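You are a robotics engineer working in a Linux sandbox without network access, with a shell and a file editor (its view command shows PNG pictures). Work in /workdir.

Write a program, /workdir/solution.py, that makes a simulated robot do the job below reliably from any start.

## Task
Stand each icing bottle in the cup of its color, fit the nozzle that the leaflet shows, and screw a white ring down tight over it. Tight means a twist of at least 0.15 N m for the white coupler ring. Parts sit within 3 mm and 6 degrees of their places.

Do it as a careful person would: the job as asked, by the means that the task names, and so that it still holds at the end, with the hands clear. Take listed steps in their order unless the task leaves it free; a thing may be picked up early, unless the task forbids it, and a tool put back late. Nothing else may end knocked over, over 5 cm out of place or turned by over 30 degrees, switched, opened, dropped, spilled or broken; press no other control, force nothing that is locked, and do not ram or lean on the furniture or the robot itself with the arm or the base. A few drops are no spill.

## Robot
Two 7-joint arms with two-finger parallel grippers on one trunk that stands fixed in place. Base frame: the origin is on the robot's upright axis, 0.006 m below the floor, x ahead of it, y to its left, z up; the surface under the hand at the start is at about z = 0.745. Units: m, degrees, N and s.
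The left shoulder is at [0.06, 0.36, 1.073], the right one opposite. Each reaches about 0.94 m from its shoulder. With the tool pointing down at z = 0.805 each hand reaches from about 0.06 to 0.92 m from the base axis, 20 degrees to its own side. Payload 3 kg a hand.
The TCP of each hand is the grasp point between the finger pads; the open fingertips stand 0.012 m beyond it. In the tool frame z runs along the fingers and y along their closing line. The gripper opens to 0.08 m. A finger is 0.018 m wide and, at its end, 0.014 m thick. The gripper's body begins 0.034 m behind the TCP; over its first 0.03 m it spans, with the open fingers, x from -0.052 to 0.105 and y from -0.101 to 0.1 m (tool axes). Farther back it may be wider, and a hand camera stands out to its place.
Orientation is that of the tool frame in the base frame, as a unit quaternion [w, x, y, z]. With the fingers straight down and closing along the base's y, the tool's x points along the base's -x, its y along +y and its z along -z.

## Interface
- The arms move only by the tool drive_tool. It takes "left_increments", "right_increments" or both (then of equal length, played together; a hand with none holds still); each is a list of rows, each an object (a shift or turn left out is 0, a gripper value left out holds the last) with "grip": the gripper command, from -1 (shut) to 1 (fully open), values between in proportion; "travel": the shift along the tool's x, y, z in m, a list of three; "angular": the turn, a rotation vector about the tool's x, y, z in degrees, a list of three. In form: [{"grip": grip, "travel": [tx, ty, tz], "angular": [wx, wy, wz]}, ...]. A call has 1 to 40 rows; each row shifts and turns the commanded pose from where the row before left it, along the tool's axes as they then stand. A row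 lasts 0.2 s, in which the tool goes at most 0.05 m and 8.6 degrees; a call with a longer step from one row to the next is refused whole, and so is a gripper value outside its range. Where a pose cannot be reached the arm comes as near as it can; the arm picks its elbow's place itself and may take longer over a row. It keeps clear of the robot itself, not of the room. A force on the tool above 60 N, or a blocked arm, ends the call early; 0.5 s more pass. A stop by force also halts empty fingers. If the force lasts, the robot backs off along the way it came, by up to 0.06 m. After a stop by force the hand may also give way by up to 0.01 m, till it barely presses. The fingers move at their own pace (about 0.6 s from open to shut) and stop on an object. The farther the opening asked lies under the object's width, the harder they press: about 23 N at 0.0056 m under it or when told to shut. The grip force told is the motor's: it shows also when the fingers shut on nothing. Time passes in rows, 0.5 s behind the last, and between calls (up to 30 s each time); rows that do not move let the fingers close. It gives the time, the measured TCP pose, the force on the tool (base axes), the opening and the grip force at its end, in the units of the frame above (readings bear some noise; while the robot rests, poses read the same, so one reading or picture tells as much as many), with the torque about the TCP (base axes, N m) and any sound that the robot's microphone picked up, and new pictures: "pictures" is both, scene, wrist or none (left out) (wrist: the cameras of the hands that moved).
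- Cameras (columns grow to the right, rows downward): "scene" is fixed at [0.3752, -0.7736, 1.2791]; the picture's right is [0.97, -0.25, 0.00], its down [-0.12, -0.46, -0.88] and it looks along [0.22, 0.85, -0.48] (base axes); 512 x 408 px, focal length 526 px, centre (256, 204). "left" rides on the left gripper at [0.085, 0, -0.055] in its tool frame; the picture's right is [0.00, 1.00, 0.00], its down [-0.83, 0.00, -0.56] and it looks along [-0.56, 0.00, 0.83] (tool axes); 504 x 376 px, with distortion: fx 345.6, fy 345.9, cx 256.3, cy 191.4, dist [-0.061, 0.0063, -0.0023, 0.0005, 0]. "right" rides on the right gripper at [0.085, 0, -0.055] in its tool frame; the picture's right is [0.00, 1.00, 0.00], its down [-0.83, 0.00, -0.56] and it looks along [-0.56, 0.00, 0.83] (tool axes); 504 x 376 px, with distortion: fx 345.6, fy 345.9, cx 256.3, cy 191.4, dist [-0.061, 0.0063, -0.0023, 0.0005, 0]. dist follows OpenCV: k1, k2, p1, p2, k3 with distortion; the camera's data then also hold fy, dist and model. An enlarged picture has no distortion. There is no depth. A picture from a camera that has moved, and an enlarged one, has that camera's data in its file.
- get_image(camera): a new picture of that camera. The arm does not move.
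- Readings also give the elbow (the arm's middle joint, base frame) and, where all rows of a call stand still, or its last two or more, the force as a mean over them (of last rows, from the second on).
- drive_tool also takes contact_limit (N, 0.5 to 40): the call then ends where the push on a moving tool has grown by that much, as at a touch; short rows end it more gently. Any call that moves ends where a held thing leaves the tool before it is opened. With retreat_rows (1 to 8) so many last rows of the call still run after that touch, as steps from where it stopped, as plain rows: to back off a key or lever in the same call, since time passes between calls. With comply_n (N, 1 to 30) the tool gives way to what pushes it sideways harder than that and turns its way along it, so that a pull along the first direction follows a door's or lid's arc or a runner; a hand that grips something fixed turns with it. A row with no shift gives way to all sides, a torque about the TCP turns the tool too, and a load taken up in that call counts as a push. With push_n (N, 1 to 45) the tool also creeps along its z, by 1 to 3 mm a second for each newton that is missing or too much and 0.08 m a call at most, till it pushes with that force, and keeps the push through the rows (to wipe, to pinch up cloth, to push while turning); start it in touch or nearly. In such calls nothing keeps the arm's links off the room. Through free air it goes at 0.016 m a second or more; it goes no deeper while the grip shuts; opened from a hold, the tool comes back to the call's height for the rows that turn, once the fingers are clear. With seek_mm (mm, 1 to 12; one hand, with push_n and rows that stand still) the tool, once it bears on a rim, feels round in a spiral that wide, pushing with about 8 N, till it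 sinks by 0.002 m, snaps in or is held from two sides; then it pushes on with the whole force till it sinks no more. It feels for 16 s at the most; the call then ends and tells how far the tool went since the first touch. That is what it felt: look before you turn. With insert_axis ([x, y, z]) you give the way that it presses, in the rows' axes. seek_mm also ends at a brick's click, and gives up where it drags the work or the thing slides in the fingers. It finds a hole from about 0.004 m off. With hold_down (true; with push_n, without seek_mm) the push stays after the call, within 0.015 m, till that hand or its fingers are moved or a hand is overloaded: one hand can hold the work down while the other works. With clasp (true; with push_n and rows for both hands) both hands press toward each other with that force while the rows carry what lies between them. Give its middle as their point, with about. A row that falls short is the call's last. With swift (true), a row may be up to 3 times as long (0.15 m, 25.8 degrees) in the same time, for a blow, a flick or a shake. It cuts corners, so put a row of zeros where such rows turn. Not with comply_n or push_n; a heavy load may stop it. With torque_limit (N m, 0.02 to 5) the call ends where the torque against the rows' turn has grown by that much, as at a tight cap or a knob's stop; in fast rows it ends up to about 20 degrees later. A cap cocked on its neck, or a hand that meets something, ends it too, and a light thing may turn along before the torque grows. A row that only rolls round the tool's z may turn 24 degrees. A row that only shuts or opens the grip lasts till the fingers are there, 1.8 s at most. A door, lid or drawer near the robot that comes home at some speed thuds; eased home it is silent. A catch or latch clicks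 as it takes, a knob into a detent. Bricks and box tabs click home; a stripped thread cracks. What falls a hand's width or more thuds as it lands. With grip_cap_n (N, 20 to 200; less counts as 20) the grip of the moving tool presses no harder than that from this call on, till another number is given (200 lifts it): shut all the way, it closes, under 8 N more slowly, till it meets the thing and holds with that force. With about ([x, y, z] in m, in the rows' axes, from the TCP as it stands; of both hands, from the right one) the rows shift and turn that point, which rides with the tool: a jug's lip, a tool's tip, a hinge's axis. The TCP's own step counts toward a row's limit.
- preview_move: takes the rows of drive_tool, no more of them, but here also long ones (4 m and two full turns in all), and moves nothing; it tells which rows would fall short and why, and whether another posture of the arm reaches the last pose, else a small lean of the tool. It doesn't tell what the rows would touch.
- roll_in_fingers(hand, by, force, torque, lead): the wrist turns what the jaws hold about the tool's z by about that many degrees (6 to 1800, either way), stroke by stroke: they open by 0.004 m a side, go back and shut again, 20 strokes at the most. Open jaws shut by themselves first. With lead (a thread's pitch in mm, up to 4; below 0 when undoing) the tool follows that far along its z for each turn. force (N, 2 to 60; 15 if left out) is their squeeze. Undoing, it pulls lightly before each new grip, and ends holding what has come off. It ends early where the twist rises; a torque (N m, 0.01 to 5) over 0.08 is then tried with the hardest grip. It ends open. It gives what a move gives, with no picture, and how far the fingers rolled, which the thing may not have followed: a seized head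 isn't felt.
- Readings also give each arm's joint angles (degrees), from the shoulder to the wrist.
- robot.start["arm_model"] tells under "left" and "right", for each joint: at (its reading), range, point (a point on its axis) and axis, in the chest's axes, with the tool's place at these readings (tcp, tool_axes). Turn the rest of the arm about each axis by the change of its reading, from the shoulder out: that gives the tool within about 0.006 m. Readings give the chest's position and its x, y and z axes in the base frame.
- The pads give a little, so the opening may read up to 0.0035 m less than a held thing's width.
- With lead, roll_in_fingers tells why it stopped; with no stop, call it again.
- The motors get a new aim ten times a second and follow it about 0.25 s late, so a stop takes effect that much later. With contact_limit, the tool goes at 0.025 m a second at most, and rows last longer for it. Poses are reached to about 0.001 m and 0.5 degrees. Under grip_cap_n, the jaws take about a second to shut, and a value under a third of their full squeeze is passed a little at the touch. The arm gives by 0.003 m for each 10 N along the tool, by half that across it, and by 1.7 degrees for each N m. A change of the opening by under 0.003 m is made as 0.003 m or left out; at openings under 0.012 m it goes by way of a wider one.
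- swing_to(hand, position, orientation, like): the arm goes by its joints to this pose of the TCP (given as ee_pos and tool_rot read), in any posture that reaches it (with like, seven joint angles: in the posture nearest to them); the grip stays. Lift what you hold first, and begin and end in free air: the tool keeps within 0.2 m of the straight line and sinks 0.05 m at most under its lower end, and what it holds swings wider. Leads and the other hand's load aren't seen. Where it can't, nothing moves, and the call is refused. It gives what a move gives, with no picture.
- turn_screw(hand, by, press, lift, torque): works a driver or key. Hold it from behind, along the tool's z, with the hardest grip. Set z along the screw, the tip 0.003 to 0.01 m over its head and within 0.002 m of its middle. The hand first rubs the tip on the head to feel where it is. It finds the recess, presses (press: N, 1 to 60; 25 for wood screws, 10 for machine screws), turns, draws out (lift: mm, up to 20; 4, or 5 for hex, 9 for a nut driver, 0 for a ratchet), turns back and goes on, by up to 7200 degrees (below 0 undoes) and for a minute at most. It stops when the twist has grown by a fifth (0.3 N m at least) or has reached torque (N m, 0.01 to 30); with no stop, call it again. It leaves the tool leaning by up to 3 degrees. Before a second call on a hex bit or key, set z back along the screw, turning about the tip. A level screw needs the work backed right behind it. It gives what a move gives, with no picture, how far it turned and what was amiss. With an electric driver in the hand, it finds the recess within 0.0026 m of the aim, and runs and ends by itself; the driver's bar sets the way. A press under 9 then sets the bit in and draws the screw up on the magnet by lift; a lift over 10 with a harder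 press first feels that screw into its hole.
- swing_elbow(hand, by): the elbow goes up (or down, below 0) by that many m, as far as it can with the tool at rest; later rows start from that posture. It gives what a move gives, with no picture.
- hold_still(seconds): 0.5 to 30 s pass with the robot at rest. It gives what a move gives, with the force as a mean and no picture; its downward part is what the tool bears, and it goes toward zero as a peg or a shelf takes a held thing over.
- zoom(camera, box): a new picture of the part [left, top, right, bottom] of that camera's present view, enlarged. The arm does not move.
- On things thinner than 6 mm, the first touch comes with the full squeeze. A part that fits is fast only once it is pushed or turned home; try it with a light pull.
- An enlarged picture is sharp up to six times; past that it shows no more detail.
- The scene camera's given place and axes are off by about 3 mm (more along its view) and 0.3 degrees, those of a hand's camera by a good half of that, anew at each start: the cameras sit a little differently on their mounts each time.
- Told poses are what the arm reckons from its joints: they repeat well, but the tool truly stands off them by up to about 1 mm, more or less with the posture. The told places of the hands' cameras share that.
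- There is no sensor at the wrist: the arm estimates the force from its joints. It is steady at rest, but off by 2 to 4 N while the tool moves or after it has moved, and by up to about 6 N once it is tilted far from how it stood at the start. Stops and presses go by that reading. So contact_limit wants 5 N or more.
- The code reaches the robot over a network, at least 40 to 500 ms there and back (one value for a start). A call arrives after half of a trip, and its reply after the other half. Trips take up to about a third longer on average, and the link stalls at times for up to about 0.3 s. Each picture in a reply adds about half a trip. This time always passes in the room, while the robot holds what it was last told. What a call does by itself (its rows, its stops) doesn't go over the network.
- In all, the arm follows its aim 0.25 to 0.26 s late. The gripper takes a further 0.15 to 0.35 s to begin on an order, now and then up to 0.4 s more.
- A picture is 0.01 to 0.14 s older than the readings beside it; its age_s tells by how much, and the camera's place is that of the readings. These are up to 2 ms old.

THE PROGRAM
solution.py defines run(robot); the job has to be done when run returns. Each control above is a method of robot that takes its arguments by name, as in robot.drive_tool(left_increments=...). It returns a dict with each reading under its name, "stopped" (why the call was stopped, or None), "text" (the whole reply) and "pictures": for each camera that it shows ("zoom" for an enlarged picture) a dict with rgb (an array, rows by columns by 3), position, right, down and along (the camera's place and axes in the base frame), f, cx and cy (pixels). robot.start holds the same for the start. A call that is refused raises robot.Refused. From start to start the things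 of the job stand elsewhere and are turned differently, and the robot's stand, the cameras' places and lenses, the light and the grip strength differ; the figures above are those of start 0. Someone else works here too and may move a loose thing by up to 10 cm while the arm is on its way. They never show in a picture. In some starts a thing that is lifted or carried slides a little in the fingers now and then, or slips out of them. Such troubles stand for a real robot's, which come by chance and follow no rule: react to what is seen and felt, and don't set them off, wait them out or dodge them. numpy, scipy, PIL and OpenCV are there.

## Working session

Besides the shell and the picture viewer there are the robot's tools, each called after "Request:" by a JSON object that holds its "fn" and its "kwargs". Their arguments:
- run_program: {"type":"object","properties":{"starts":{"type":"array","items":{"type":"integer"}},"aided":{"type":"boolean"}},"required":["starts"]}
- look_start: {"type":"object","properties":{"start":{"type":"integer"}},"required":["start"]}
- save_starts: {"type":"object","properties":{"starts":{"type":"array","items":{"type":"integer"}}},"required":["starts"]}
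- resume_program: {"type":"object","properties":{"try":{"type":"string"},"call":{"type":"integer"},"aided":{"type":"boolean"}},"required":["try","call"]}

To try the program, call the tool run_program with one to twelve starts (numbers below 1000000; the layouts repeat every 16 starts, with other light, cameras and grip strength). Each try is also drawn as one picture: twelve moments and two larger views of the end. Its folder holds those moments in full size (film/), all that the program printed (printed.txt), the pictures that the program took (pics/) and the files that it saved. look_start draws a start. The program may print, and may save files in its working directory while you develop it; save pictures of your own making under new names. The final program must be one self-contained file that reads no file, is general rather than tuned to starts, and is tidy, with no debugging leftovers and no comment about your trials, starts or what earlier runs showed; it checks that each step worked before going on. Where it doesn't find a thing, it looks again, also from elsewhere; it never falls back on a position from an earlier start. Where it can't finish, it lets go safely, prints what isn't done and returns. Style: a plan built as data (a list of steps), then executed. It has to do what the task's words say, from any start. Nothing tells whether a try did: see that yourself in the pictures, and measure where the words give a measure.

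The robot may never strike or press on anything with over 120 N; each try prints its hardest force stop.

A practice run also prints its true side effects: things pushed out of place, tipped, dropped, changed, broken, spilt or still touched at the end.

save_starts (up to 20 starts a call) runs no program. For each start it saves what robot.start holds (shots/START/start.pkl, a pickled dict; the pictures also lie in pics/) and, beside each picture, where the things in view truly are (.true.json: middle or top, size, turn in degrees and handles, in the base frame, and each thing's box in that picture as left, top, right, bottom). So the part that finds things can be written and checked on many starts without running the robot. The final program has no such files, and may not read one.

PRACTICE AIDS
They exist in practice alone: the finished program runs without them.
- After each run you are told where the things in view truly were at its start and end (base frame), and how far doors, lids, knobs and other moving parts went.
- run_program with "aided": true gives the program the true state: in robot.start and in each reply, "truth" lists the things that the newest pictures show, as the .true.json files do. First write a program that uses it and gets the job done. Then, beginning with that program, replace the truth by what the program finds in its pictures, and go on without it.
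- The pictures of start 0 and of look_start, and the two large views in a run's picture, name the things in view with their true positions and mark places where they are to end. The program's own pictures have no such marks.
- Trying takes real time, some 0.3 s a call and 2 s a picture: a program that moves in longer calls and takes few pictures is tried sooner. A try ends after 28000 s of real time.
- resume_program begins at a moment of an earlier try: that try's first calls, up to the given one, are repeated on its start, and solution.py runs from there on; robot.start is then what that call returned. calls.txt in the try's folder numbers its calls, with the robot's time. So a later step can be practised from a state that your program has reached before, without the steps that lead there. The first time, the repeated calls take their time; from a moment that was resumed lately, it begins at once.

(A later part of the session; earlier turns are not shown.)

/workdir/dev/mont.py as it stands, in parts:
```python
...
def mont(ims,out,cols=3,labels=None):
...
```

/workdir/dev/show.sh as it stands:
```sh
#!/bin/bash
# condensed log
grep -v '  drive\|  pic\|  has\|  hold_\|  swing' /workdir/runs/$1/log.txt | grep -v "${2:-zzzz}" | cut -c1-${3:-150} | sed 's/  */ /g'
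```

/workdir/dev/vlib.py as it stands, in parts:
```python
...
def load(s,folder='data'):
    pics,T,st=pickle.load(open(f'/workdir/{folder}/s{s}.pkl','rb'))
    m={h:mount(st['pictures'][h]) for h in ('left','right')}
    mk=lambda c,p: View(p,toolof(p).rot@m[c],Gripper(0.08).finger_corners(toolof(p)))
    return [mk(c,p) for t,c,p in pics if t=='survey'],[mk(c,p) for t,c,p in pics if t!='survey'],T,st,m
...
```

```bash
cd /workdir; dev/show.sh 022_start0 'seen.*cup' 140 | head -230
```

```text
 2 0.0 1 == survey
 28 33.9 8 table 0.7460 scale 0.948 [array([-1.2, -1. , 0.3]), array([-0.2, -1.1, -2.8])]
 28 33.9 8 == read_leaflet
 31 46.0 8 leaflet {'pink': 'gold', 'yellow': 'silver', 'green': 'blue'}
 31 46.0 8 == fit bottle pink
 35 53.0 8 seen pink bottle [730.5 174.8 786.1] t0 m0.84 err[ 0.5 -0.2 0.1]/0 d [-0.3 -0.3 -1.1]
 35 53.0 8 seen white ring [749.6 104.8 752.5] t0 m0.72 err[ 0.6 -0.2 -0.5]/0 d [-0.5 -0. -0.8]
 35 53.0 8 PICK left cost 0.02 pitch 0 lean 0 twist 90 open 73 at [730.5 174.8 796. ] tilt 0
 45 66.4 8 inhand0 pink bottle m0.78 d [ 0.3 -1.1] size 0.977 true off [-0.7 -0.4 0. ] tilt 0
 45 66.4 8 PUT left cost 0.02 pitch 0 lean 0 twist 97 open 73 at [649.3 108.3 800.3] tilt 0
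 49 70.4 8 inhand1 pink bottle m0.76 d [-0.1 -0.2] size 1.001 true off [ 0.1 -0.7 -0.1] tilt 0
 53 77.5 8 lower -0.7 aim [-1.6 -0.2] end [ 0.4 -0.1 -0.7]
 60 87.0 9 seen pink bottle [649. 107.9 789.9] t0 m0.81 err[ 0. -0.1 -0.1]/0 d [ 0.1 -0.1 -0.1]
 60 87.0 9 == fit bottle yellow
 64 93.9 9 seen yellow bottle [641.5 296.7 786.2] t0 m0.86 err[ 0.5 -0.3 0.2]/0 d [-0. -0.1 -0.4]
 64 93.9 9 PICK left cost 0.03 pitch 0 lean 0 twist 69 open 73 at [641.5 296.7 796.1] tilt 0
 73 105.4 9 inhand0 yellow bottle m0.80 d [-0. -1.9] size 0.973 true off [-0.6 -0.4 0.3] tilt 0
 73 105.4 9 PUT left cost 0.02 pitch 0 lean 0 twist 61 open 73 at [657.2 27.4 799.8] tilt 0
 77 110.5 10 inhand1 yellow bottle m0.75 d [0.1 0.1] size 0.997 true off [-1.2 -0.3 -0.4] tilt 0
 86 122.5 10 lower 14.6 aim [-0.1 -0.2] end [ 0.8 -0.4 14.6]
 86 122.5 10 PUT left cost 3.02 pitch 0 lean 0 twist 68 open 73 at [520.1 12. 796. ] tilt 0
 98 137.0 10 lower -0.9 aim [0.1 1.3] end [-0.1 -0.7 -0.9]
 105 146.2 10 seen gold nozzle [519.7 -66.2 765.2] t0 m0.74 err[ 0.7 -0.2 0.2]/0 d [-1.1 0.4 0.8]
 105 146.2 10 seen blue nozzle [562.2 70.1 765.9] t0 m0.63 err[0.2 0.1 0.9]/0 d [-0.7 0.2 0.7]
 105 146.2 10 seen yellow bottle [520.2 10.8 786.3] t0 m0.85 err[ 0.2 -0.2 0.3]/0 d [ 0.2 -0.5 0.3]
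 105 146.2 10 == fit bottle yellow
 109 152.3 10 seen gold nozzle [519.6 -66.1 765.4] t0 m0.73 err[ 0.6 -0.1 0.4]/0 d [-0.1 0.2 0.3]
 109 152.3 10 seen blue nozzle [562.1 70.1 766.4] t0 m0.70 err[0.1 0.1 1.4]/0 d [-0.1 0. 0.5]
 109 152.3 10 seen yellow bottle [520. 10.7 786.4] t0 m0.85 err[ 0. -0.3 0.4]/0 d [-0.1 -0. 0. ]
 109 152.3 11 PICK left cost 0.02 pitch 0 lean 0 twist 68 open 73 at [520. 10.7 796.3] tilt 0
 118 164.1 11 inhand0 yellow bottle m0.76 d [-0. -1.1] size 0.975 true off [-0. -0.5 0.1] tilt 0
 118 164.1 11 PUT left cost 0.02 pitch 0 lean 0 twist 61 open 73 at [657.4 27.7 800.8] tilt 0
 122 168.0 11 inhand1 yellow bottle m0.76 d [-0. -0.] size 1.000 true off [-0. -0.6 0.5] tilt 0
 128 177.7 11 lower -0.5 aim [-0.6 0.9] end [ 0.9 -0. -0.5]
 135 187.1 11 seen blue nozzle [562.2 69.7 765.8] t0 m0.70 err[ 0.2 -0.3 0.8]/0 d [ 0.1 -0.4 -0.6]
 135 187.1 11 seen yellow bottle [657.2 27.4 790.1] t0 m0.80 err[ 0.2 -0.6 0.1]/0 d [-0.8 -0.2 -0.1]
 135 187.1 11 == fit bottle green
 139 194.2 11 seen green bottle [538.8 212.1 785.9] t0 m0.80 err[ 0.8 0.1 -0.1]/0 d [-0.1 -0.1 0.1]
 139 194.2 12 PICK left cost 0.01 pitch 0 lean 0 twist 58 open 73 at [538.8 212.1 795.8] tilt 0
 148 205.7 12 inhand0 green bottle m0.72 d [-0.1 -2. ] size 0.972 true off [-0.5 -0.4 0. ] tilt 0
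 148 205.7 12 PUT left cost 0.01 pitch 0 lean 0 twist 56 open 73 at [665.8 -53.6 800.8] tilt 0
 152 210.8 12 inhand1 green bottle m0.62 d [0.1 3.7] size 1.006 true off [-0.9 -0.5 2.9] tilt 2
 152 210.8 12 SLID
 152 210.8 12 PUT left cost 3.02 pitch 0 lean 0 twist 63 open 73 at [ 575.4 -112.3 797. ] tilt 0
 159 220.0 12 lower 2.5 aim [-0.4 0.9] end [-0.5 0.3 2.5]
 166 229.3 13 seen white ring [ 659.9 -171.7 753.1] t0 m0.76 err[-0.1 0.3 0.1]/0 d [-2.1 1. -0.4]
 166 229.3 13 seen gold nozzle [519. -66.5 764.7] t0 m0.72 err[-0. -0.5 -0.3]/0 d [-0.6 -0.4 -0.7]
 166 229.3 13 seen green bottle [ 576. -112.8 786.1] t0 m0.75 err[-0. 0.2 0.1]/0 d [ 0.7 -1. -3.3]
 166 229.3 13 == fit bottle green
 167 234.0 13 SETBACK stopped in row 12 (left hand): the arm was blocked; the commanded pose is now the measured one
 167 234.0 13 == recover
 168 235.2 13 == fit bottle green
 174 245.0 13 seen gold nozzle [520.7 -66.2 766.4] t0 m0.72 err[ 1.7 -0.2 1.4]/0 d [1.7 0.3 1.6]
 174 245.0 13 seen green bottle [ 576.8 -112.7 787.3] t0 m0.73 err[0.8 0.3 1.3]/0 d [0.9 0.1 1.2]
 174 245.0 13 PICK left cost 0.02 pitch 0 lean 0 twist -42 open 73 at [ 576.8 -112.7 797.2] tilt 0
 187 268.1 13 inhand0 green bottle m0.63 d [-0.1 0.1] size 0.982 true off [ 0.2 -0.3 1.5] tilt 0
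 187 268.1 13 PUT left cost 0.02 pitch 0 lean 0 twist -49 open 73 at [666.6 -53.3 800.7] tilt 0
 191 272.2 14 inhand1 green bottle m0.71 d [0. 0.1] size 1.002 true off [ 0.4 -0.4 1.5] tilt 0
 200 284.7 14 lower 1.7 aim [-0.7 -1.1] end [-0.6 0.2 1.7]
 207 294.1 14 seen white ring [ 660.2 -171.8 752.8] t0 m0.68 err[ 0.2 0.2 -0.2]/0 d [ 0.3 -0.1 -0.3]
 207 294.1 14 seen yellow bottle [657. 27.4 790.2] t0 m0.82 err[-0. -0.6 0.2]/0 d [-0.2 0. 0.1]
 207 294.1 14 seen green bottle [664.7 -52. 790. ] t0 m0.79 err[ 0.7 -0. 0. ]/0 d [-0.5 0.7 -2.4]
 207 294.1 14 == fit nozzle pink
 215 305.1 14 seen gold nozzle [519.4 -66.2 765. ] t0 m0.72 err[ 0.4 -0.2 -0. ]/0 d [-1.3 0. -1.4]
 215 305.1 14 PICK left cost 0.01 pitch 0 lean 0 twist -58 open 50 at [519.4 -66.2 759.8] tilt 0
 225 318.4 14 inhand0 gold nozzle m0.75 d [-0.1 0.2] size 0.986 true off [ 0.1 -0.1 0.4] tilt 0
 225 318.4 15 PUT left cost 0.01 pitch 0 lean 0 twist -53 open 50 at [648.4 108. 836.5] tilt 0
 228 322.5 15 inhand1 gold nozzle m0.73 d [-0.1 -0.8] size 1.005 true off [ 0.2 0.4 -0.5] tilt 0
 237 335.5 15 lower -0.2 aim [0.8 0.2] end [ 0.6 0.4 -0.2]
 243 344.1 15 seen blue nozzle [562.4 69.9 765.3] t0 m0.70 err[ 0.4 -0.1 0.3]/0 d [ 0.2 0.2 -0.6]
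 243 344.1 15 seen pink bottle [648.9 107.8 790.7] t0 m0.82 err[-0.1 -0.2 0.7]/0 d [-0.1 -0. 0.8]
 243 344.1 15 seen yellow bottle [657.6 27.5 789.8] t0 m0.74 err[ 0.6 -0.5 -0.2]/0 d [ 0.6 0.1 -0.4]
 243 344.1 15 seen gold nozzle [648.8 108.4 842.1] t0 m0.73 err[ 0.8 -0.6 -0.9]/0 d [-0.7 0.2 0.3]
 243 344.1 15 == fit nozzle yellow
 251 360.9 15 seen white ring [ 660.5 -173. 753.9] t0 m0.73 err[ 0.5 -1. 0.9]/0 d [ 0.3 -1.2 1.1]
 251 360.9 15 seen silver nozzle [ 619.9 -281.2 766.2] t0 m0.82 err[ 0.9 -0.2 1.2]/0 d [-1.4 0.4 0.7]
 251 360.9 16 PICK right cost 0.07 pitch 0 lean 0 twist -97 open 50 at [ 619.9 -281.2 761. ] tilt 0
 262 376.4 16 inhand0 silver nozzle m0.78 d [ 0.1 -0.8] size 0.984 true off [-1.8 -0.1 1.3] tilt 0
 262 376.4 16 PUT right cost 0.06 pitch 0 lean 0 twist -72 open 50 at [657.5 27.5 837.1] tilt 0
 265 380.4 16 inhand1 silver nozzle m0.79 d [-0. -0.1] size 1.000 true off [-0.8 0.2 0.6] tilt 0
 274 392.7 16 lower 0.8 aim [-0.6 -0.2] end [0.4 0.1 0.8]
 280 402.0 17 seen white ring [749.9 104. 755.9] t0 m0.69 err[ 0.9 -1. 2.9]/0 d [ 0.3 -0.8 3.4]
 280 402.0 17 seen pink bottle [650.2 107.4 791.8] t0 m0.74 err[ 1.2 -0.6 1.8]/0 d [ 1.3 -0.4 1.1]
 280 402.0 17 seen yellow bottle [658.8 27.2 791.7] t0 m0.78 err[ 1.8 -0.8 1.7]/0 d [ 1.2 -0.3 1.9]
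 280 402.0 17 seen green bottle [665.2 -51.5 791.4] t0 m0.71 err[1.2 0.5 1.4]/0 d [0.5 0.5 1.3]
 280 402.0 17 seen gold nozzle [649.8 108. 844.1] t0 m0.70 err[ 1.8 -1. 1.1]/0 d [ 0.9 -0.4 2. ]
 280 402.0 17 seen silver nozzle [657.8 27.8 844.1] t0 m0.78 err[ 0.8 -0.2 1.1]/0 d [ 0. -0. 1.5]
 280 402.0 17 == fit nozzle green
 287 413.1 17 seen blue nozzle [563.2 70.2 766.5] t0 m0.73 err[1.2 0.2 1.5]/0 d [0.8 0.3 1.2]
 287 413.1 17 PICK left cost 0.07 pitch 0 lean 0 twist -75 open 50 at [563.2 70.2 761.3] tilt 0
 300 434.7 17 inhand0 blue nozzle m0.78 d [-0.1 1.5] size 1.021 true off [ 1.2 -0.2 0.8] tilt 0
 300 434.7 17 PUT left cost 0.07 pitch 0 lean 0 twist -49 open 50 at [665.5 -51.6 837.7] tilt 0
 304 439.1 17 inhand1 blue nozzle m0.76 d [-0.1 -0.3] size 1.002 true off [ 1.3 -0.3 1.3] tilt 1
 312 450.4 17 lower -0.5 aim [-0.6 -1.1] end [ 0.7 -0.9 -0.5]
 318 459.5 18 seen white ring [ 660.4 -172. 753.1] t0 m0.65 err[ 0.4 -0. 0.1]/0 d [-0.1 1. -0.9]
 318 459.5 18 seen yellow bottle [657.1 27.2 790.7] t0 m0.82 err[ 0.1 -0.8 0.7]/0 d [-1.7 0. -1.1]
 318 459.5 18 seen green bottle [664.8 -52.3 790.9] t0 m0.78 err[ 0.8 -0.3 0.9]/0 d [-0.3 -0.8 -0.5]
 318 459.5 18 seen silver nozzle [656.8 27.7 842.6] t0 m0.80 err[-0.2 -0.3 -0.4]/0 d [-1. -0. -1.6]
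 318 459.5 18 seen blue nozzle [664.5 -51.7 843.3] t0 m0.72 err[ 0.5 -0.7 0.3]/0 d [-0.7 0.6 0.4]
 318 459.5 18 == fit ring pink
 323 469.9 18 seen white ring [749.4 104.7 753. ] t0 m0.74 err[ 0.4 -0.3 0. ]/0 d [-0.5 0.8 -2.9]
 323 469.9 18 PICK left cost 0.48 pitch 0 lean 0 twist 70 open 66 at [749.4 104.7 763.4] tilt 0
 332 485.9 19 inhand0 white ring m0.72 d [-0.1 -0.2] size 0.997 true off [-0.5 0.1 0.2] tilt 0
 332 485.9 19 PUT left cost 0.09 pitch 0 lean 0 twist 67 open 66 at [650.3 107.5 839.7] tilt 0
 335 489.4 19 inhand1 white ring m0.68 d [ 0.1 -0.2] size 0.991 true off [-0.7 -0.9 -0.3] tilt 0
 341 500.0 19 lower -1.6 aim [-0.5 0.8] end [-0. 0.5 -1.6]
 347 508.8 19 seen pink bottle [648.4 107.9 789. ] t0 m0.77 err[ 0.4 -0.1 -1. ]/0 d [-1.8 0.5 -2.8]
 347 508.8 19 seen yellow bottle [657.7 27.2 790.3] t0 m0.80 err[ 0.7 -0.8 0.3]/0 d [ 0.6 -0. -0.4]
 347 508.8 19 seen gold nozzle [648.3 108.6 841.7] t0 m0.60 err[ 0.3 -0.4 -1.3]/0 d [-1.4 0.6 -2.4]
 347 508.8 19 seen silver nozzle [657.1 27.8 842.5] t0 m0.77 err[ 0.1 -0.2 -0.5]/0 d [ 0.3 0.1 -0.1]
 347 508.8 19 seen white ring [648.4 107.9 826.7] t0 m0.75 err[ 0.4 -0.1 -1.3]/0 d [-1.2 -0.2 -1.3]
 347 508.8 19 == tighten pink
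 356 527.9 19 turn sunk 2.4 z 845.3 F [ 0. 1.3 10.8] off [0.1 0.2]
 365 545.4 19 turn sunk 2.0 z 843.2 F [2.2 0.9 9.8] off [0. 0.3]
 372 560.4 19 turn sunk 2.3 z 840.7 F [-1.8 -0.7 10.8] off [-0.3 -0.3]
 385 582.2 19 turn sunk 0.4 z 840.3 F [-4.5 -2.6 12.6] off [-1.4 -1.4]
 399 603.2 20 turn sunk -1.2 z 841.1 F [-21.2 -6.3 38.1] off [-7.8 -5.6]
 407 614.0 20 seen pink bottle [648.1 108.3 790.3] t0 m0.71 err[0.1 0.3 0.3]/0 d [-0.3 0.4 1.3]
 407 614.0 20 seen yellow bottle [657.7 27.4 790.7] t0 m0.78 err[ 0.7 -0.6 0.7]/0 d [0. 0.2 0.4]
 407 614.0 20 seen gold nozzle [647.9 108.2 841.8] t0 m0.69 err[ 0.9 0.2 -1.2]/0 d [-0.5 -0.4 0.1]
 407 614.0 20 seen white ring [648. 108.2 819.4] t0 m0.75 err[-0. 0.2 -0.6]/0 d [-0.4 0.3 -7.3]
 407 614.0 20 == fit ring yellow
 412 627.2 20 seen white ring [ 660.7 -172.4 754. ] t0 m0.74 err[ 0.7 -0.4 1. ]/0 d [ 0.3 -0.4 0.9]
 412 627.2 20 PICK right cost 0.13 pitch 0 lean 0 twist -73 open 66 at [ 660.7 -172.4 764.4] tilt 0
 417 633.9 20 SETBACK the white ring is no longer where it was
 417 633.9 20 == recover
 418 635.5 20 == fit ring yellow
 423 642.3 21 LOST white ring [ 660.7 -172.4 754. ] t0 m0.74 err[56.7 1.6 1. ]/0
 423 642.3 21 NEW white ring [ 605.6 -173.7 754.1] t0 m0.71 err[1.6 0.3 1.1]/0
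 423 642.3 21 == fit ring yellow
 427 648.9 21 seen white ring [ 605.4 -174. 754.3] t0 m0.73 err[ 1.4 -0. 1.3]/0 d [-0.2 -0.3 0.2]
 427 648.9 21 PICK right cost 0.05 pitch 0 lean 0 twist -56 open 66 at [ 605.4 -174. 764.7] tilt 0
 436 660.8 22 inhand0 white ring m0.71 d [-0. 0.8] size 1.000 true off [-1. -0.4 1.3] tilt 0
 436 660.8 22 PUT right cost 0.03 pitch 0 lean 0 twist -57 open 66 at [658. 27.1 839.4] tilt 0
 439 665.2 22 inhand1 white ring m0.68 d [-0. -0.3] size 0.995 true off [-0.8 -0.4 1.6] tilt 0
 443 674.2 22 lower 0.4 aim [-0.7 1.4] end [0.1 0. 0.4]
 449 683.0 22 seen yellow bottle [658.2 27.4 790.6] t0 m0.77 err[ 1.2 -0.6 0.6]/0 d [ 0.5 0. -0.2]
 449 683.0 22 seen gold nozzle [648.7 107.9 843.2] t0 m0.63 err[ 1.7 -0.1 0.2]/0 d [ 0.8 -0.3 1.3]
 449 683.0 22 seen silver nozzle [657.3 28.1 843.7] t0 m0.69 err[1.3 0.1 0.7]/0 d [0.2 0.3 1.2]
 449 683.0 22 seen white ring [648.8 107.8 821.2] t0 m0.76 err[ 0.8 -0.2 1.2]/0 d [ 0.8 -0.4 1.8]
 449 683.0 22 seen white ring [657.8 27.6 828.4] t0 m0.79 err[ 0.8 -0.4 0.4]/0 d [ 0.2 0. -0.5]
 449 683.0 22 == tighten yellow
 462 712.2 22 turn sunk 1.6 z 846.3 F [ 2.1 2.3 11.8] off [-0.5 0.9]
 474 733.1 22 turn sunk 1.7 z 844.0 F [ 1.5 0.8 11.4] off [-0.4 0.9]
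 486 754.0 22 turn sunk 1.5 z 841.7 F [-1.2 1.8 12.9] off [-0.6 1.4]
 494 770.2 22 turn sunk -0.1 z 841.0 F [ 2.8 -5.6 15.4] off [ 0.8 -3.5]
 508 791.1 22 turn sunk -0.2 z 840.7 F [-1.9 -4.5 34.3] off [ 1.4 -1.9]
 516 801.9 23 seen pink bottle [649. 107.8 791.5] t0 m0.79 err[ 1. -0.2 1.5]/0 d [ 0.9 -0.5 1.2]
 516 801.9 23 seen yellow bottle [657.8 27.9 788.3] t3 m0.71 err[ 1.8 -0.1 -1.7]/0 d [-2.6 1.1 -2.2]
 516 801.9 23 seen green bottle [665.1 -51.7 792. ] t0 m0.77 err[1.1 0.3 2. ]/0 d [0.3 0.6 1.1]
 516 801.9 23 seen silver nozzle [656.8 27.9 843.6] t0 m0.74 err[ 0.8 -0.1 0.6]/0 d [-0.6 -0.2 -0. ]
 516 801.9 23 seen blue nozzle [664.7 -51.4 844.3] t0 m0.71 err[ 0.7 -0.4 1.3]/0 d [0.2 0.4 1. ]
 516 801.9 23 seen white ring [648.6 107.7 821.1] t0 m0.77 err[ 0.6 -0.3 1.1]/0 d [-0.2 -0. -0.1]
 516 801.9 23 seen white ring [660. 26.5 827.8] t0 m0.45 err[ 4. -1.5 7.8]/0 d [ 2.2 -1.1 -0.6]
 516 801.9 23 SETBACK the ring did not go down its thread
 516 801.9 23 == recover
 517 804.0 23 == tighten yellow
 530 831.7 23 turn sunk -0.8 z 841.1 F [-0.1 -2.3 12.8] off [ 1.1 -3.2]
 544 852.5 23 turn sunk -0.2 z 840.7 F [ 0.2 -3.8 32.9] off [ 0.2 -0.9]
 547 857.6 23 turn sunk -0.2 z 840.8 F [ 1.1 -19.3 52.1] off [ 3.3 -10.6]
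 555 868.6 24 seen yellow bottle [657.5 27.3 782.5] t0 m0.61 err[ 1.5 -0.7 -7.5]/0 d [ 1.9 -1.3 -5.9]
 555 868.6 24 seen gold nozzle [648.3 108.2 842.7] t0 m0.64 err[ 1.3 0.2 -0.3]/0 d [-0.4 0.4 -0.5]
 555 868.6 24 seen silver nozzle [657.6 27.5 843.5] t0 m0.72 err[ 0.6 -0.5 0.5]/0 d [ 0.8 -0.4 -0.1]
 555 868.6 24 seen blue nozzle [664.9 -51.4 844.8] t0 m0.73 err[ 0.9 -0.4 1.8]/0 d [ 0.2 -0.1 0.4]
 555 868.6 24 seen white ring [657.9 23.4 827.8] t0 m0.44 err[ 1.9 -4.6 7.8]/0 d [-2.1 -3.1 0. ]
 555 868.6 24 SETBACK the ring did not go down its thread
 555 868.6 24 == recover
 556 870.5 24 == clear_caddy
 560 876.8 24 seen yellow bottle [657.7 27.5 782.4] t0 m0.61 err[ 1.7 -0.5 -7.6]/0 d [ 0.2 0.2 -0.1]
 560 876.8 24 seen gold nozzle [648.6 108.2 842.9] t0 m0.65 err[ 1.6 0.2 -0.1]/0 d [ 0.4 -0. 0.2]
 560 876.8 24 seen silver nozzle [657.8 27.8 843.5] t0 m0.73 err[ 0.8 -0.2 0.5]/0 d [ 0.2 0.2 -0. ]
 560 876.8 24 seen white ring [648.7 108. 820.9] t0 m0.76 err[0.7 0. 0.9]/0 d [ 0.1 0.3 -0.2]
 560 876.8 24 seen white ring [659.7 24.2 827.5] t0 m0.44 err[ 3.7 -3.8 7.5]/0 d [ 1.8 0.8 -0.3]
 560 876.8 25 PICK left cost 3.21 pitch 0 lean 0 twist -44 open 66 at [659.7 24.2 837.9] tilt 0
 569 895.7 25 inhand0 white ring m0.20 d [-0.7 -2.6] size 0.931 true off [ 3.8 -0.2 6.6] tilt 1
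 569 895.7 25 PUT left cost 3.05 pitch 0 lean 0 twist -65 open 66 at [547.6 24.1 764.2] tilt 0
 573 901.8 25 SETBACK stopped in row 3 (left hand): the force on the tool passed its limit at 71 N (the readings are from after the st
 573 901.8 25 == recover
 574 903.1 25 PUT left cost 3.00 pitch 0 lean 0 twist -65 open 66 at [547.6 24.1 764.2] tilt 0
 575 904.3 25 SETBACK stopped in row 1 (left hand): the force on the tool passed its limit at 60 N (the readings are from after the st
 578 907.9 25 == fit bottle yellow
 584 915.9 30 LOST yellow bottle [657.7 27.5 782.4] t0 m0.61 err[109.7 4.5 -3.6]/0
 584 915.9 30 LOST silver nozzle [657.8 27.8 843.5] t0 m0.73 err[109.8 4.8 4.5]/0
 584 915.9 30 seen pink bottle [647.6 108.1 788.3] t0 m0.73 err[-0.4 0.1 -1.7]/0 d [-1.4 0.2 -3.3]
 584 915.9 30 seen gold nozzle [647.3 108.2 842.1] t0 m0.73 err[ 0.3 0.2 -0.9]/0 d [-1.3 0. -0.9]
 584 915.9 30 seen white ring [647.7 108.1 819.4] t0 m0.72 err[-0.3 0.1 -0.6]/0 d [-1.1 0.1 -1.5]
 584 915.9 30 NEW silver nozzle [608.4 117.2 764.5] t123 m0.51 err[ 60.4 94.2 -74.5]/0
 584 915.9 30 == fit bottle yellow
 584 915.9 30 == search bottle yellow
 591 930.4 52 LOST white ring [554.1 21.2 814.4] t1 m0.44 err[ 6.1 -1.8 -1.6]/0
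 591 930.4 52 LOST silver nozzle [608.4 117.2 764.5] t123 m0.51 err[ 60.4 94.2 -74.5]/0
 591 930.4 52 seen pink bottle [648.1 108.1 790.2] t0 m0.79 err[0.1 0.1 0.2]/0 d [0.5 0.1 1.9]
 591 930.4 52 seen green bottle [665.3 -52. 792.4] t0 m0.61 err[1.3 0. 2.4]/0 d [ 0.2 -0.3 0.4]
 591 930.4 52 seen gold nozzle [647.7 108.3 841.9] t0 m0.58 err[ 0.7 0.3 -1.1]/0 d [ 0.4 0.1 -0.2]
 591 930.4 52 seen white ring [647.9 108.1 819.6] t0 m0.75 err[-0.1 0.1 -0.4]/0 d [0.2 0.1 0.2]
 591 930.4 52 NEW white ring [ 775.6 -157.1 765.1] t134 m0.55 err[ 70.6 155.9 12.1]/0
 591 930.4 52 NEW silver nozzle [ 751.3 -126.2 770.4] t57 m0.35 err[ 203.3 -149.2 -68.6]/0
 591 930.4 52 == survey
 623 990.0 56 table 0.7460 scale 0.948 [array([-1.2, -1. , 0.3]), array([-0.2, -1.1, -2.8])]
 631 1010.9 73 LOST white ring [ 775.6 -157.1 765.1] t134 m0.55 err[ 70.6 155.9 12.1]/0
 631 1010.9 73 LOST silver nozzle [ 751.3 -126.2 770.4] t57 m0.35 err[ 203.3 -149.2 -68.6]/0
 631 1010.9 73 seen green bottle [665.5 -51.9 792.8] t0 m0.61 err[1.5 0.1 2.8]/0 d [0.2 0. 0.5]
 631 1010.9 73 seen gold nozzle [649.2 108.1 843.5] t0 m0.67 err[2.2 0.1 0.5]/0 d [ 1.5 -0.2 1.6]
 631 1010.9 73 seen blue nozzle [665.3 -51.4 844.2] t0 m0.64 err[ 1.3 -0.4 1.2]/0 d [ 0.4 0. -0.6]
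 631 1010.9 73 seen white ring [649.5 108. 821.4] t0 m0.67 err[1.5 0. 1.4]/0 d [ 1.6 -0.1 1.8]
 631 1010.9 73 NEW white ring [984.2 -80.5 769.7] t100 m0.60 err[279.2 232.5 16.7]/0
 631 1010.9 73 NEW yellow bottle [549.7 23.2 788. ] t0 m0.42 err[1.7 0.2 2. ]/0
 635 1034.3 74 seen yellow bottle [549.3 22.9 788.2] t0 m0.46 err[ 1.3 -0.1 2.2]/0 d [-0.4 -0.3 0.2]
 635 1034.3 74 NEW silver nozzle [549.1 23.1 839.2] t0 m0.59 err[1.1 0.1 0.2]/0
 635 1034.3 74 == fit bottle yellow
 639 1041.2 75 seen yellow bottle [549.2 22.8 788.7] t0 m0.58 err[ 1.2 -0.2 2.7]/0 d [-0.1 -0.1 0.5]
 639 1041.2 75 seen silver nozzle [549.1 23. 839.4] t0 m0.60 err[ 1.1 -0. 0.4]/0 d [-0. -0.1 0.3]
 639 1041.2 81 PICK right cost 5.40 pitch 60 lean 60 twist -27 open 73 at [544.9 27. 795.1] tilt 0
 648 1063.1 81 inhand0 yellow bottle m0.31 d [0.1 0.5] size 0.955 true off [-3.2 0.9 0.6] tilt 0
 648 1063.1 81 PUT right cost 3.39 pitch 60 lean 60 twist 117 open 73 at [553.7 -86.5 794. ] tilt 0
 660 1084.7 81 lower 1.5 aim [ 0.1 -0.1] end [-0.3 -0.8 1.5]
 667 1095.7 81 seen yellow bottle [552.6 -80.4 788.6] t0 m0.45 err[ 0.6 -0.4 2.6]/0 d [0.9 0.3 0.1]
 667 1095.7 81 == fit bottle yellow
 671 1101.8 82 seen yellow bottle [552.6 -80.6 788.4] t0 m0.45 err[ 0.6 -0.6 2.4]/0 d [-0. -0.2 -0.1]
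 671 1101.8 82 PICK left cost 0.20 pitch 0 lean 0 twist -42 open 73 at [552.6 -80.6 798.3] tilt 0
 680 1117.4 82 SETBACK something is in the way of the yellow bottle
 680 1117.4 82 == recover
 681 1118.7 82 == fit bottle yellow
 686 1125.5 82 seen yellow bottle [552. -80.6 785.8] t0 m0.47 err[-0. -0.6 -0.2]/0 d [-0.6 -0. -2.6]
 686 1125.5 83 PICK right cost 0.12 pitch 0 lean 0 twist 45 open 73 at [552. -80.6 795.8] tilt 0
 696 1144.2 83 SETBACK something is in the way of the yellow bottle
 696 1144.2 83 == recover
 697 1145.4 83 == fit bottle yellow
 702 1152.1 83 seen yellow bottle [552.9 -80.2 788.6] t0 m0.47 err[ 0.9 -0.2 2.6]/0 d [0.9 0.5 2.8]
 702 1152.1 83 PICK left cost 0.20 pitch 0 lean 0 twist -42 open 73 at [552.9 -80.2 798.5] tilt 0
```

```bash
cd /workdir; grep -n -B6 -A4 'arm was blocked' runs/022_start0/log.txt | grep -v 'seen\|pic' | cut -c1-230 | sed 's/  */ /g' | head -40; echo; grep -n -B6 -A2 'arm was blocked' runs/022_start98/log.txt | grep -v 'seen\|pic' | cut -c1-230 | sed 's/  */ /g' | head -30; grep -c 'arm was blocked' runs/022*/log.txt
```

```text
226- 165 229.3 12 drive l 18 [0.5591, -0.1123, 0.8801] F [0.7, -0.2, 0.0] Tz 0.08 w 0.073 j [55, 37, -14, 94, 11, 49, 37] ey 0.16 
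231- 166 229.3 13 == fit bottle green
232: 167 234.0 13 drive l 12 [0.3711, 0.3171, 1.1394] F [-1.3, -1.0, 0.3] Tz 0.05 w 0.073 j [37, -49, -22, 148, -17, 79, 25] ey 0.50 !! the left forearm leant on something, up to 67 N | stops so far: 1 | stopped in row 12
233: 167 234.0 13 SETBACK stopped in row 12 (left hand): the arm was blocked; the commanded pose is now the measured one
234- 167 234.0 13 == recover
235- 168 235.2 13 hold_ l 0 [0.3711, 0.3171, 1.1395] F [-1.3, -1.0, 0.4] Tz 0.04 w 0.073 j [37, -49, -22, 148, -17, 79, 25] ey 0.50 !! stops so far: 1
236- 168 235.2 13 == fit bottle green
237- 169 236.2 13 drive l 1 [0.36, 0.3396, 1.1524] F [0.0, -0.2, 0.4] Tz -0.03 w 0.073 j [35, -52, -22, 147, -17, 83, 22] ey 0.50 !! stops so far: 1
--
1333- 933 1605.9 153 drive l 4 [0.4598, 0.0199, 1.0592] F [-0.5, 0.2, -0.3] Tz 0.03 w 0.073 j [57, 7, -23, 109, 15, 82, 29] ey 0.28 !! stops so far: 6, the hardest at 71 N
1335- 935 1608.6 153 drive l 4 [0.4603, 0.1789, 1.0595] F [-2.1, 1.1, 1.8] Tz 0.1 w 0.073 j [49, -6, -27, 124, 5, 81, 20] ey 0.35 !! stops so far: 6, the hardest at 71 N
1337- 937 1610.4 153 drive l 3 [0.4602, 0.3196, 1.0603] F [-1.5, 0.6, -0.1] Tz 0.13 w 0.073 j [45, -12, -36, 129, -10, 84, 16] ey 0.40 !! stops so far: 6, the hardest at 71 N
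1339: 939 1613.2 153 drive l 3 [0.3675, 0.3375, 1.1457] F [0.0, 0.8, 1.4] Tz -0.03 w 0.073 j [35, -50, -23, 146, -18, 82, 23] ey 0.50 !! the left forearm leant on something, up to 36 N | stops so far: 7, the hardest at 71 N
1340: 939 1613.2 153 SETBACK stopped in row 3 (left hand): the arm was blocked; the commanded pose is now the measured one
1341- 939 1613.2 153 == recover
1342- 940 1614.5 153 hold_ l 0 [0.3675, 0.3376, 1.1457] F [0.1, 1.0, 1.4] Tz -0.03 w 0.073 j [35, -50, -23, 146, -18, 82, 23] ey 0.50 !! stops so far: 7, the hardest at 71 N
1343- 940 1614.5 153 == fit nozzle green
1344- 940 1614.5 153 == search nozzle blue

222- 160 285.8 12 == fit nozzle pink
223: 161 291.4 12 drive l 13 [0.3759, 0.2945, 1.1273] F [0.8, 0.7, -1.3] Tz -0.29 w 0.0747 j [36, -46, -19, 148, -14, 76, 25] ey 0.49 !! the left forearm leant on something, up to 50 N | stops so far: 1 | stopped in row 1
224: 161 291.4 12 SETBACK stopped in row 13 (left hand): the arm was blocked; the commanded pose is now the measured one
225- 161 291.4 12 == recover
226- 162 292.9 12 hold_ l 0 [0.3759, 0.2945, 1.1274] F [0.7, 0.7, -1.3] Tz -0.31 w 0.0747 j [36, -46, -19, 148, -14, 76, 25] ey 0.49 !! stops so far: 1
--
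1149- 780 1548.4 109 drive l 8 [0.7767, 0.287, 0.9503] F [-1.2, 2.4, -1.7] Tz -0.13 w 0.0747 j [13, 37, -10, 81, 7, 61, -58] ey 0.31 !! stops so far: 1
1151- 782 1553.3 111 drive l 5 [0.7296, 0.0973, 0.9503] F [-0.7, 2.6, 0.4] Tz -0.32 w 0.0747 j [28, 37, -8, 82, 5, 60, -41] ey 0.25 !! stops so far: 1
1153- 784 1556.7 111 drive l 8 [0.6895, 0.0251, 0.9511] F [-0.8, 2.7, 1.4] Tz -0.24 w 0.0747 j [42, 37, -18, 84, 12, 60, 21] ey 0.21 !! stops so far: 1
1155: 786 1562.6 112 drive l 11 [0.3622, 0.3372, 1.1494] F [-0.7, 2.2, -0.8] Tz -0.25 w 0.0747 j [33, -52, -21, 148, -17, 81, 22] ey 0.50 !! the left forearm leant on something, up to 26 N | stops so far: 2 | stopped in row
1156: 786 1562.6 112 SETBACK stopped in row 11 (left hand): the arm was blocked; the commanded pose is now the measured one
1157- 786 1562.6 112 == recover
1158- 787 1564.2 112 hold_ l 0 [0.362, 0.3367, 1.1495] F [-1.2, 0.7, 0.5] Tz -0.19 w 0.0747 j [33, -52, -21, 148, -17, 81, 22] ey 0.50 !! stops so far: 2
runs/022_start0/log.txt:4
runs/022_start107/log.txt:0
runs/022_start109/log.txt:0
runs/022_start16/log.txt:0
runs/022_start32/log.txt:0
runs/022_start98/log.txt:4
```

```bash
cd /workdir; grep -h '!!' runs/022*/log.txt | sed 's/.*!! //' | sed 's/[0-9.]\+/N/g' | cut -c1-150 | sort | uniq -c | sort -rn | head -20
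```

```text
    808 stops so far: N
    600 stops so far: N, the hardest at N N
    109 stopped in row N (left hand): the force on the tool changed by as much as was asked; the commanded pose now lies on the row's line, as far along as th
     52 stopped in row N (right hand): the force on the tool changed by as much as was asked; the commanded pose now lies on the row's line, as far along as t
     28 stops so far: N | stopped in row N (right hand): the force on the tool changed by as much as was asked; the commanded pose now lies on the row's line,
     11 stops so far: N, the hardest at N N | stopped in row N (right hand): the force on the tool changed by as much as was asked; the commanded pose now lie
      9 stops so far: N, the hardest at N N | stopped in row N (left hand): the force on the tool changed by as much as was asked; the commanded pose now lies
      9 stops so far: N | stopped in row N (left hand): the force on the tool changed by as much as was asked; the commanded pose now lies on the row's line, 
      5 stops so far: N, the hardest at N N | stopped in row N (right hand): the force on the tool passed its limit at N N (the readings are from after the st
      3 the left forearm leant on something, up to N N | stops so far: N | stopped in row N (left hand): the arm was blocked; the commanded pose is now the me
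      3 stops so far: N, the hardest at N N | stopped in row N (left hand): the force on the tool passed its limit at N N (the readings are from after the sto
      2 stopped in row N (left hand): the held thing left the tool; the commanded pose is now the measured one
      1 the left forearm leant on something, up to N N | stops so far: N, the hardest at N N | stopped in row N (left hand): the arm was blocked; the commande
      1 heard: thud | stopped in row N (right hand): the held thing left the tool; the commanded pose is now the measured one
```

```bash
cd /workdir; ls runs/022_start0 | head -20; ls runs/022_start0/film; cat dev/vlib.py; cat dev/mont.py; ls shots | tr '\n' ' '; ls shots/0 shots/0/pics
```

```text
calls.txt
film
film.png
hand019.pkl
hand020.pkl
hand026.pkl
hand027.pkl
hand033.pkl
hand034.pkl
hand040.pkl
hand041.pkl
hand047.pkl
hand048.pkl
hand054.pkl
hand055.pkl
hand061.pkl
hand062.pkl
hand068.pkl
hand069.pkl
hand075.pkl
00_0s.png
01_55s.png
02_105s.png
03_164s.png
04_259s.png
05_402s.png
06_560s.png
07_733s.png
08_904s.png
09_1125s.png
10_1388s.png
11_1674s.png
import sys,glob,pickle,time
sys.path.insert(0,'/workdir/dev')
PIXEL_OFFSET=0.5
exec(''.join(open(f).read() for f in sorted(glob.glob('/workdir/src/*.py'))))
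from mont import mont
np.set_printoptions(precision=4,suppress=True,linewidth=170)
def draw(view,things,centre=None,half=0.05,size=250,others=(),gamma=0.7):
    if centre is None: c=complex(*view.valid.shape[::-1])/2; k=1; W,H=view.valid.shape[::-1]
    else: c=view.project(np.array(centre)); k=size/(2*half/view.grain(np.array(centre))); W=H=size
    M=np.array([[k,0,W/2-k*c.real],[0,k,H/2-k*c.imag]])
    im=cv2.warpAffine(np.uint8(255*(np.clip(view.rgb[...,::-1],0,255)/255)**gamma),M,(W,H),flags=cv2.INTER_CUBIC)
    for i,t in enumerate(things):
        P,_=visible_outline(t,view,[o for o in others if o is not t])
        for p in (view.project(P)-c)*k+complex(W/2,H/2): cv2.circle(im,(int(round(p.real*16)),int(round(p.imag*16))),10,[(0,0,255),(255,255,0),(255,0,255)][i%3],-1,cv2.LINE_AA,4)
    return im
from xlib import q2R
CAMP=np.array([0.085,0,-0.055]); CAMAX=np.array([[0,1,0],[-0.8259,0,-0.5639],[-0.5639,0,0.8259]]).T
def toolof(p):
    R=np.array([p['right'],p['down'],p['along']]).T@CAMAX.T; return Pose(p['position']-R@CAMP,R)
def mount(p,w=0.0802):
    v=View(p); tool=toolof(p); W=Gripper(w).finger_edges()
    f=max([refine(Thing(W,1,tool.shifted(tool.rot@s*MM)),[v],UPRIGHT,spans=(1.5,0.8,0.3)) for s in lattice([-2,2],[-2,2],[-4,0,4])],key=lambda t:t.match)
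    return -tool.local(f.pose.pos)
def load(s,folder='data'):
    pics,T,st=pickle.load(open(f'/workdir/{folder}/s{s}.pkl','rb'))
    m={h:mount(st['pictures'][h]) for h in ('left','right')}
    mk=lambda c,p: View(p,toolof(p).rot@m[c],Gripper(0.08).finger_corners(toolof(p)))
    return [mk(c,p) for t,c,p in pics if t=='survey'],[mk(c,p) for t,c,p in pics if t!='survey'],T,st,m
STARTS=[98,101,102,103,104,106,107,109,110,111,113,124]
def tscale(T): return [t for t in T if 'peg' in t['name']][0]['size'][0]/0.2
def tthings(T,s=None):
    s=s or tscale(T); out=[]
    for t in T:
        n=t['name'].split()
        sh=BOTTLE if n[-1]=='bottle' else RING if n[-1]=='ring' else NOZZLES[n[0]] if n[-1]=='nozzle' else None
        if sh is None: continue
        th=Thing(sh,s,Pose(np.array(t['centre'])-Z*sh.height*s/2,np.eye(3)),n[0]); th.ttilt=t.get('tilt',0); out.append(th)
    return out
class Fake:
    def __init__(s,st): s.start=st
    def get_image(s,camera): return {'pictures':s.start['pictures']}
def arms_of(st): return [Arm(Fake(st),h) for h in ('left','right')]
def hs(h): return h and '%s c%.1f p%.0f l%.0f o%.0f'%(h.arm.side[0],h.cost,angle(-h.tool.axis,h.part.pose.axis),angle(-h.tool.axis,Z),h.opening*1e3)
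def unpk(t):
    k,c,s,p,m=t; return Thing(CUP if k=='cup' else SHAPES[k][c],s,Pose(*p),c,m)
def dump(run,name):
    import os
    d=pickle.load(open(f'/workdir/runs/{run}/{name}.pkl','rb')); lf=None; S=None
    f=f'/workdir/runs/{run}/scene.pkl'
    if os.path.exists(f):
        sc=pickle.load(open(f,'rb')); lf=Leaflet.__new__(Leaflet); lf.frame=Pose(*sc['leaflet'][0]); lf.width,lf.height=sc['leaflet'][1:]
        S=Scene.__new__(Scene); S.fixed=cKDTree(sc['fixed']); S.spots=sc['spots']; S.leaflet=lf; S.last_seen={}; S.phantoms=[]
        if 'parts' in d: S.table,S.scale=d['table'],d['scale']; S.parts=[unpk(t) for t in d['parts']]; S.cups={t[1]:unpk(t) for t in d['cups']}
    return [View(*v,None if name.startswith('sur') else lf) for v in d['views']],S,d
def names(run,tag): return sorted(f.split('/')[-1][:-4] for f in glob.glob(f'/workdir/runs/{run}/{tag}*.pkl'))
import sys,cv2,numpy as np,glob
def mont(ims,out,cols=3,labels=None):
    h=max(i.shape[0] for i in ims); w=max(i.shape[1] for i in ims)
    rows=(len(ims)+cols-1)//cols
    M=np.zeros((rows*h,cols*w,3),np.uint8)
    for k,i in enumerate(ims):
        if i.ndim==2: i=np.dstack([i]*3)
        M[k//cols*h:k//cols*h+i.shape[0],k%cols*w:k%cols*w+i.shape[1]]=i
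        if labels: cv2.putText(M,str(labels[k]),(k%cols*w+3,k//cols*h+16),0,0.5,(0,0,255),1,cv2.LINE_AA)
    cv2.imwrite(out,M)
if __name__=='__main__':
    fs=sys.argv[3:]
    mont([cv2.imread(f) for f in fs],sys.argv[1],int(sys.argv[2]),[f.split('/')[-1] for f in fs])
0 1 10 11 12 13 14 15 16 17 18 19 2 20 21 22 23 24 25 26 27 28 29 3 30 31 33 4 40 42 44 5 6 7 8 9 shots/0:
pics
start.pkl

shots/0/pics:
000_left.json
000_left.png
000_left.true.json
000_right.json
000_right.png
000_right.true.json
000_scene.json
000_scene.png
000_scene.true.json
```

```bash
cd /workdir; python - <<E
import cv2,sys
sys.path.insert(0,'dev')
from mont import mont
ims=[cv2.resize(cv2.imread(f'shots/{s}/pics/000_scene.png'),(340,270)) for s in range(16)]
mont(ims,'/tmp/a.png',4,list(range(16)))
E
cat > dev/w1.py <<E
from vlib import *
import os
for f in sorted(glob.glob('/workdir/runs/*/scene.pkl')):
    sc=pickle.load(open(f,'rb')); P=sc['fixed']; P=P[P[:,2]>1.1]
    L=P[P[:,1]>0.3]
    print(f.split('/')[-2],[ (x,round(float(L[abs(L[:,0]-x)<0.03][:,1].max(initial=0)),3)) for x in (0.3,0.45,0.6,0.8)], sc['spots'].min(0), sc['spots'].max(0))
E
cd dev; python w1.py
```

```text
020_start109 [(0.3, 0.0), (0.45, 0.696), (0.6, 0.694), (0.8, 0.683)] [ 0.288 -0.612] [1.048 0.684]
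020_start110 [(0.3, 0.552), (0.45, 0.542), (0.6, 0.524), (0.8, 0.498)] [ 0.284 -0.812] [1.032 0.54 ]
020_start98 [(0.3, 0.584), (0.45, 0.581), (0.6, 0.577), (0.8, 0.571)] [ 0.284 -0.716] [1.04  0.572]
021_start109 [(0.3, 0.0), (0.45, 0.7), (0.6, 0.695), (0.8, 0.683)] [ 0.288 -0.612] [1.048 0.688]
021_start110 [(0.3, 0.552), (0.45, 0.543), (0.6, 0.525), (0.8, 0.498)] [ 0.288 -0.812] [1.032 0.54 ]
022_start0 [(0.3, 0.643), (0.45, 0.66), (0.6, 0.678), (0.8, 0.698)] [ 0.284 -0.64 ] [1.048 0.692]
022_start107 [(0.3, 0.61), (0.45, 0.634), (0.6, 0.656), (0.8, 0.684)] [ 0.284 -0.672] [1.044 0.68 ]
022_start109 [(0.3, 0.0), (0.45, 0.7), (0.6, 0.695), (0.8, 0.683)] [ 0.288 -0.612] [1.048 0.688]
022_start16 [(0.3, 0.647), (0.45, 0.662), (0.6, 0.677), (0.8, 0.698)] [ 0.284 -0.64 ] [1.044 0.692]
022_start32 [(0.3, 0.643), (0.45, 0.661), (0.6, 0.677), (0.8, 0.698)] [ 0.28 -0.64] [1.04  0.692]
022_start98 [(0.3, 0.584), (0.45, 0.581), (0.6, 0.577), (0.8, 0.572)] [ 0.284 -0.716] [1.044 0.572]
```

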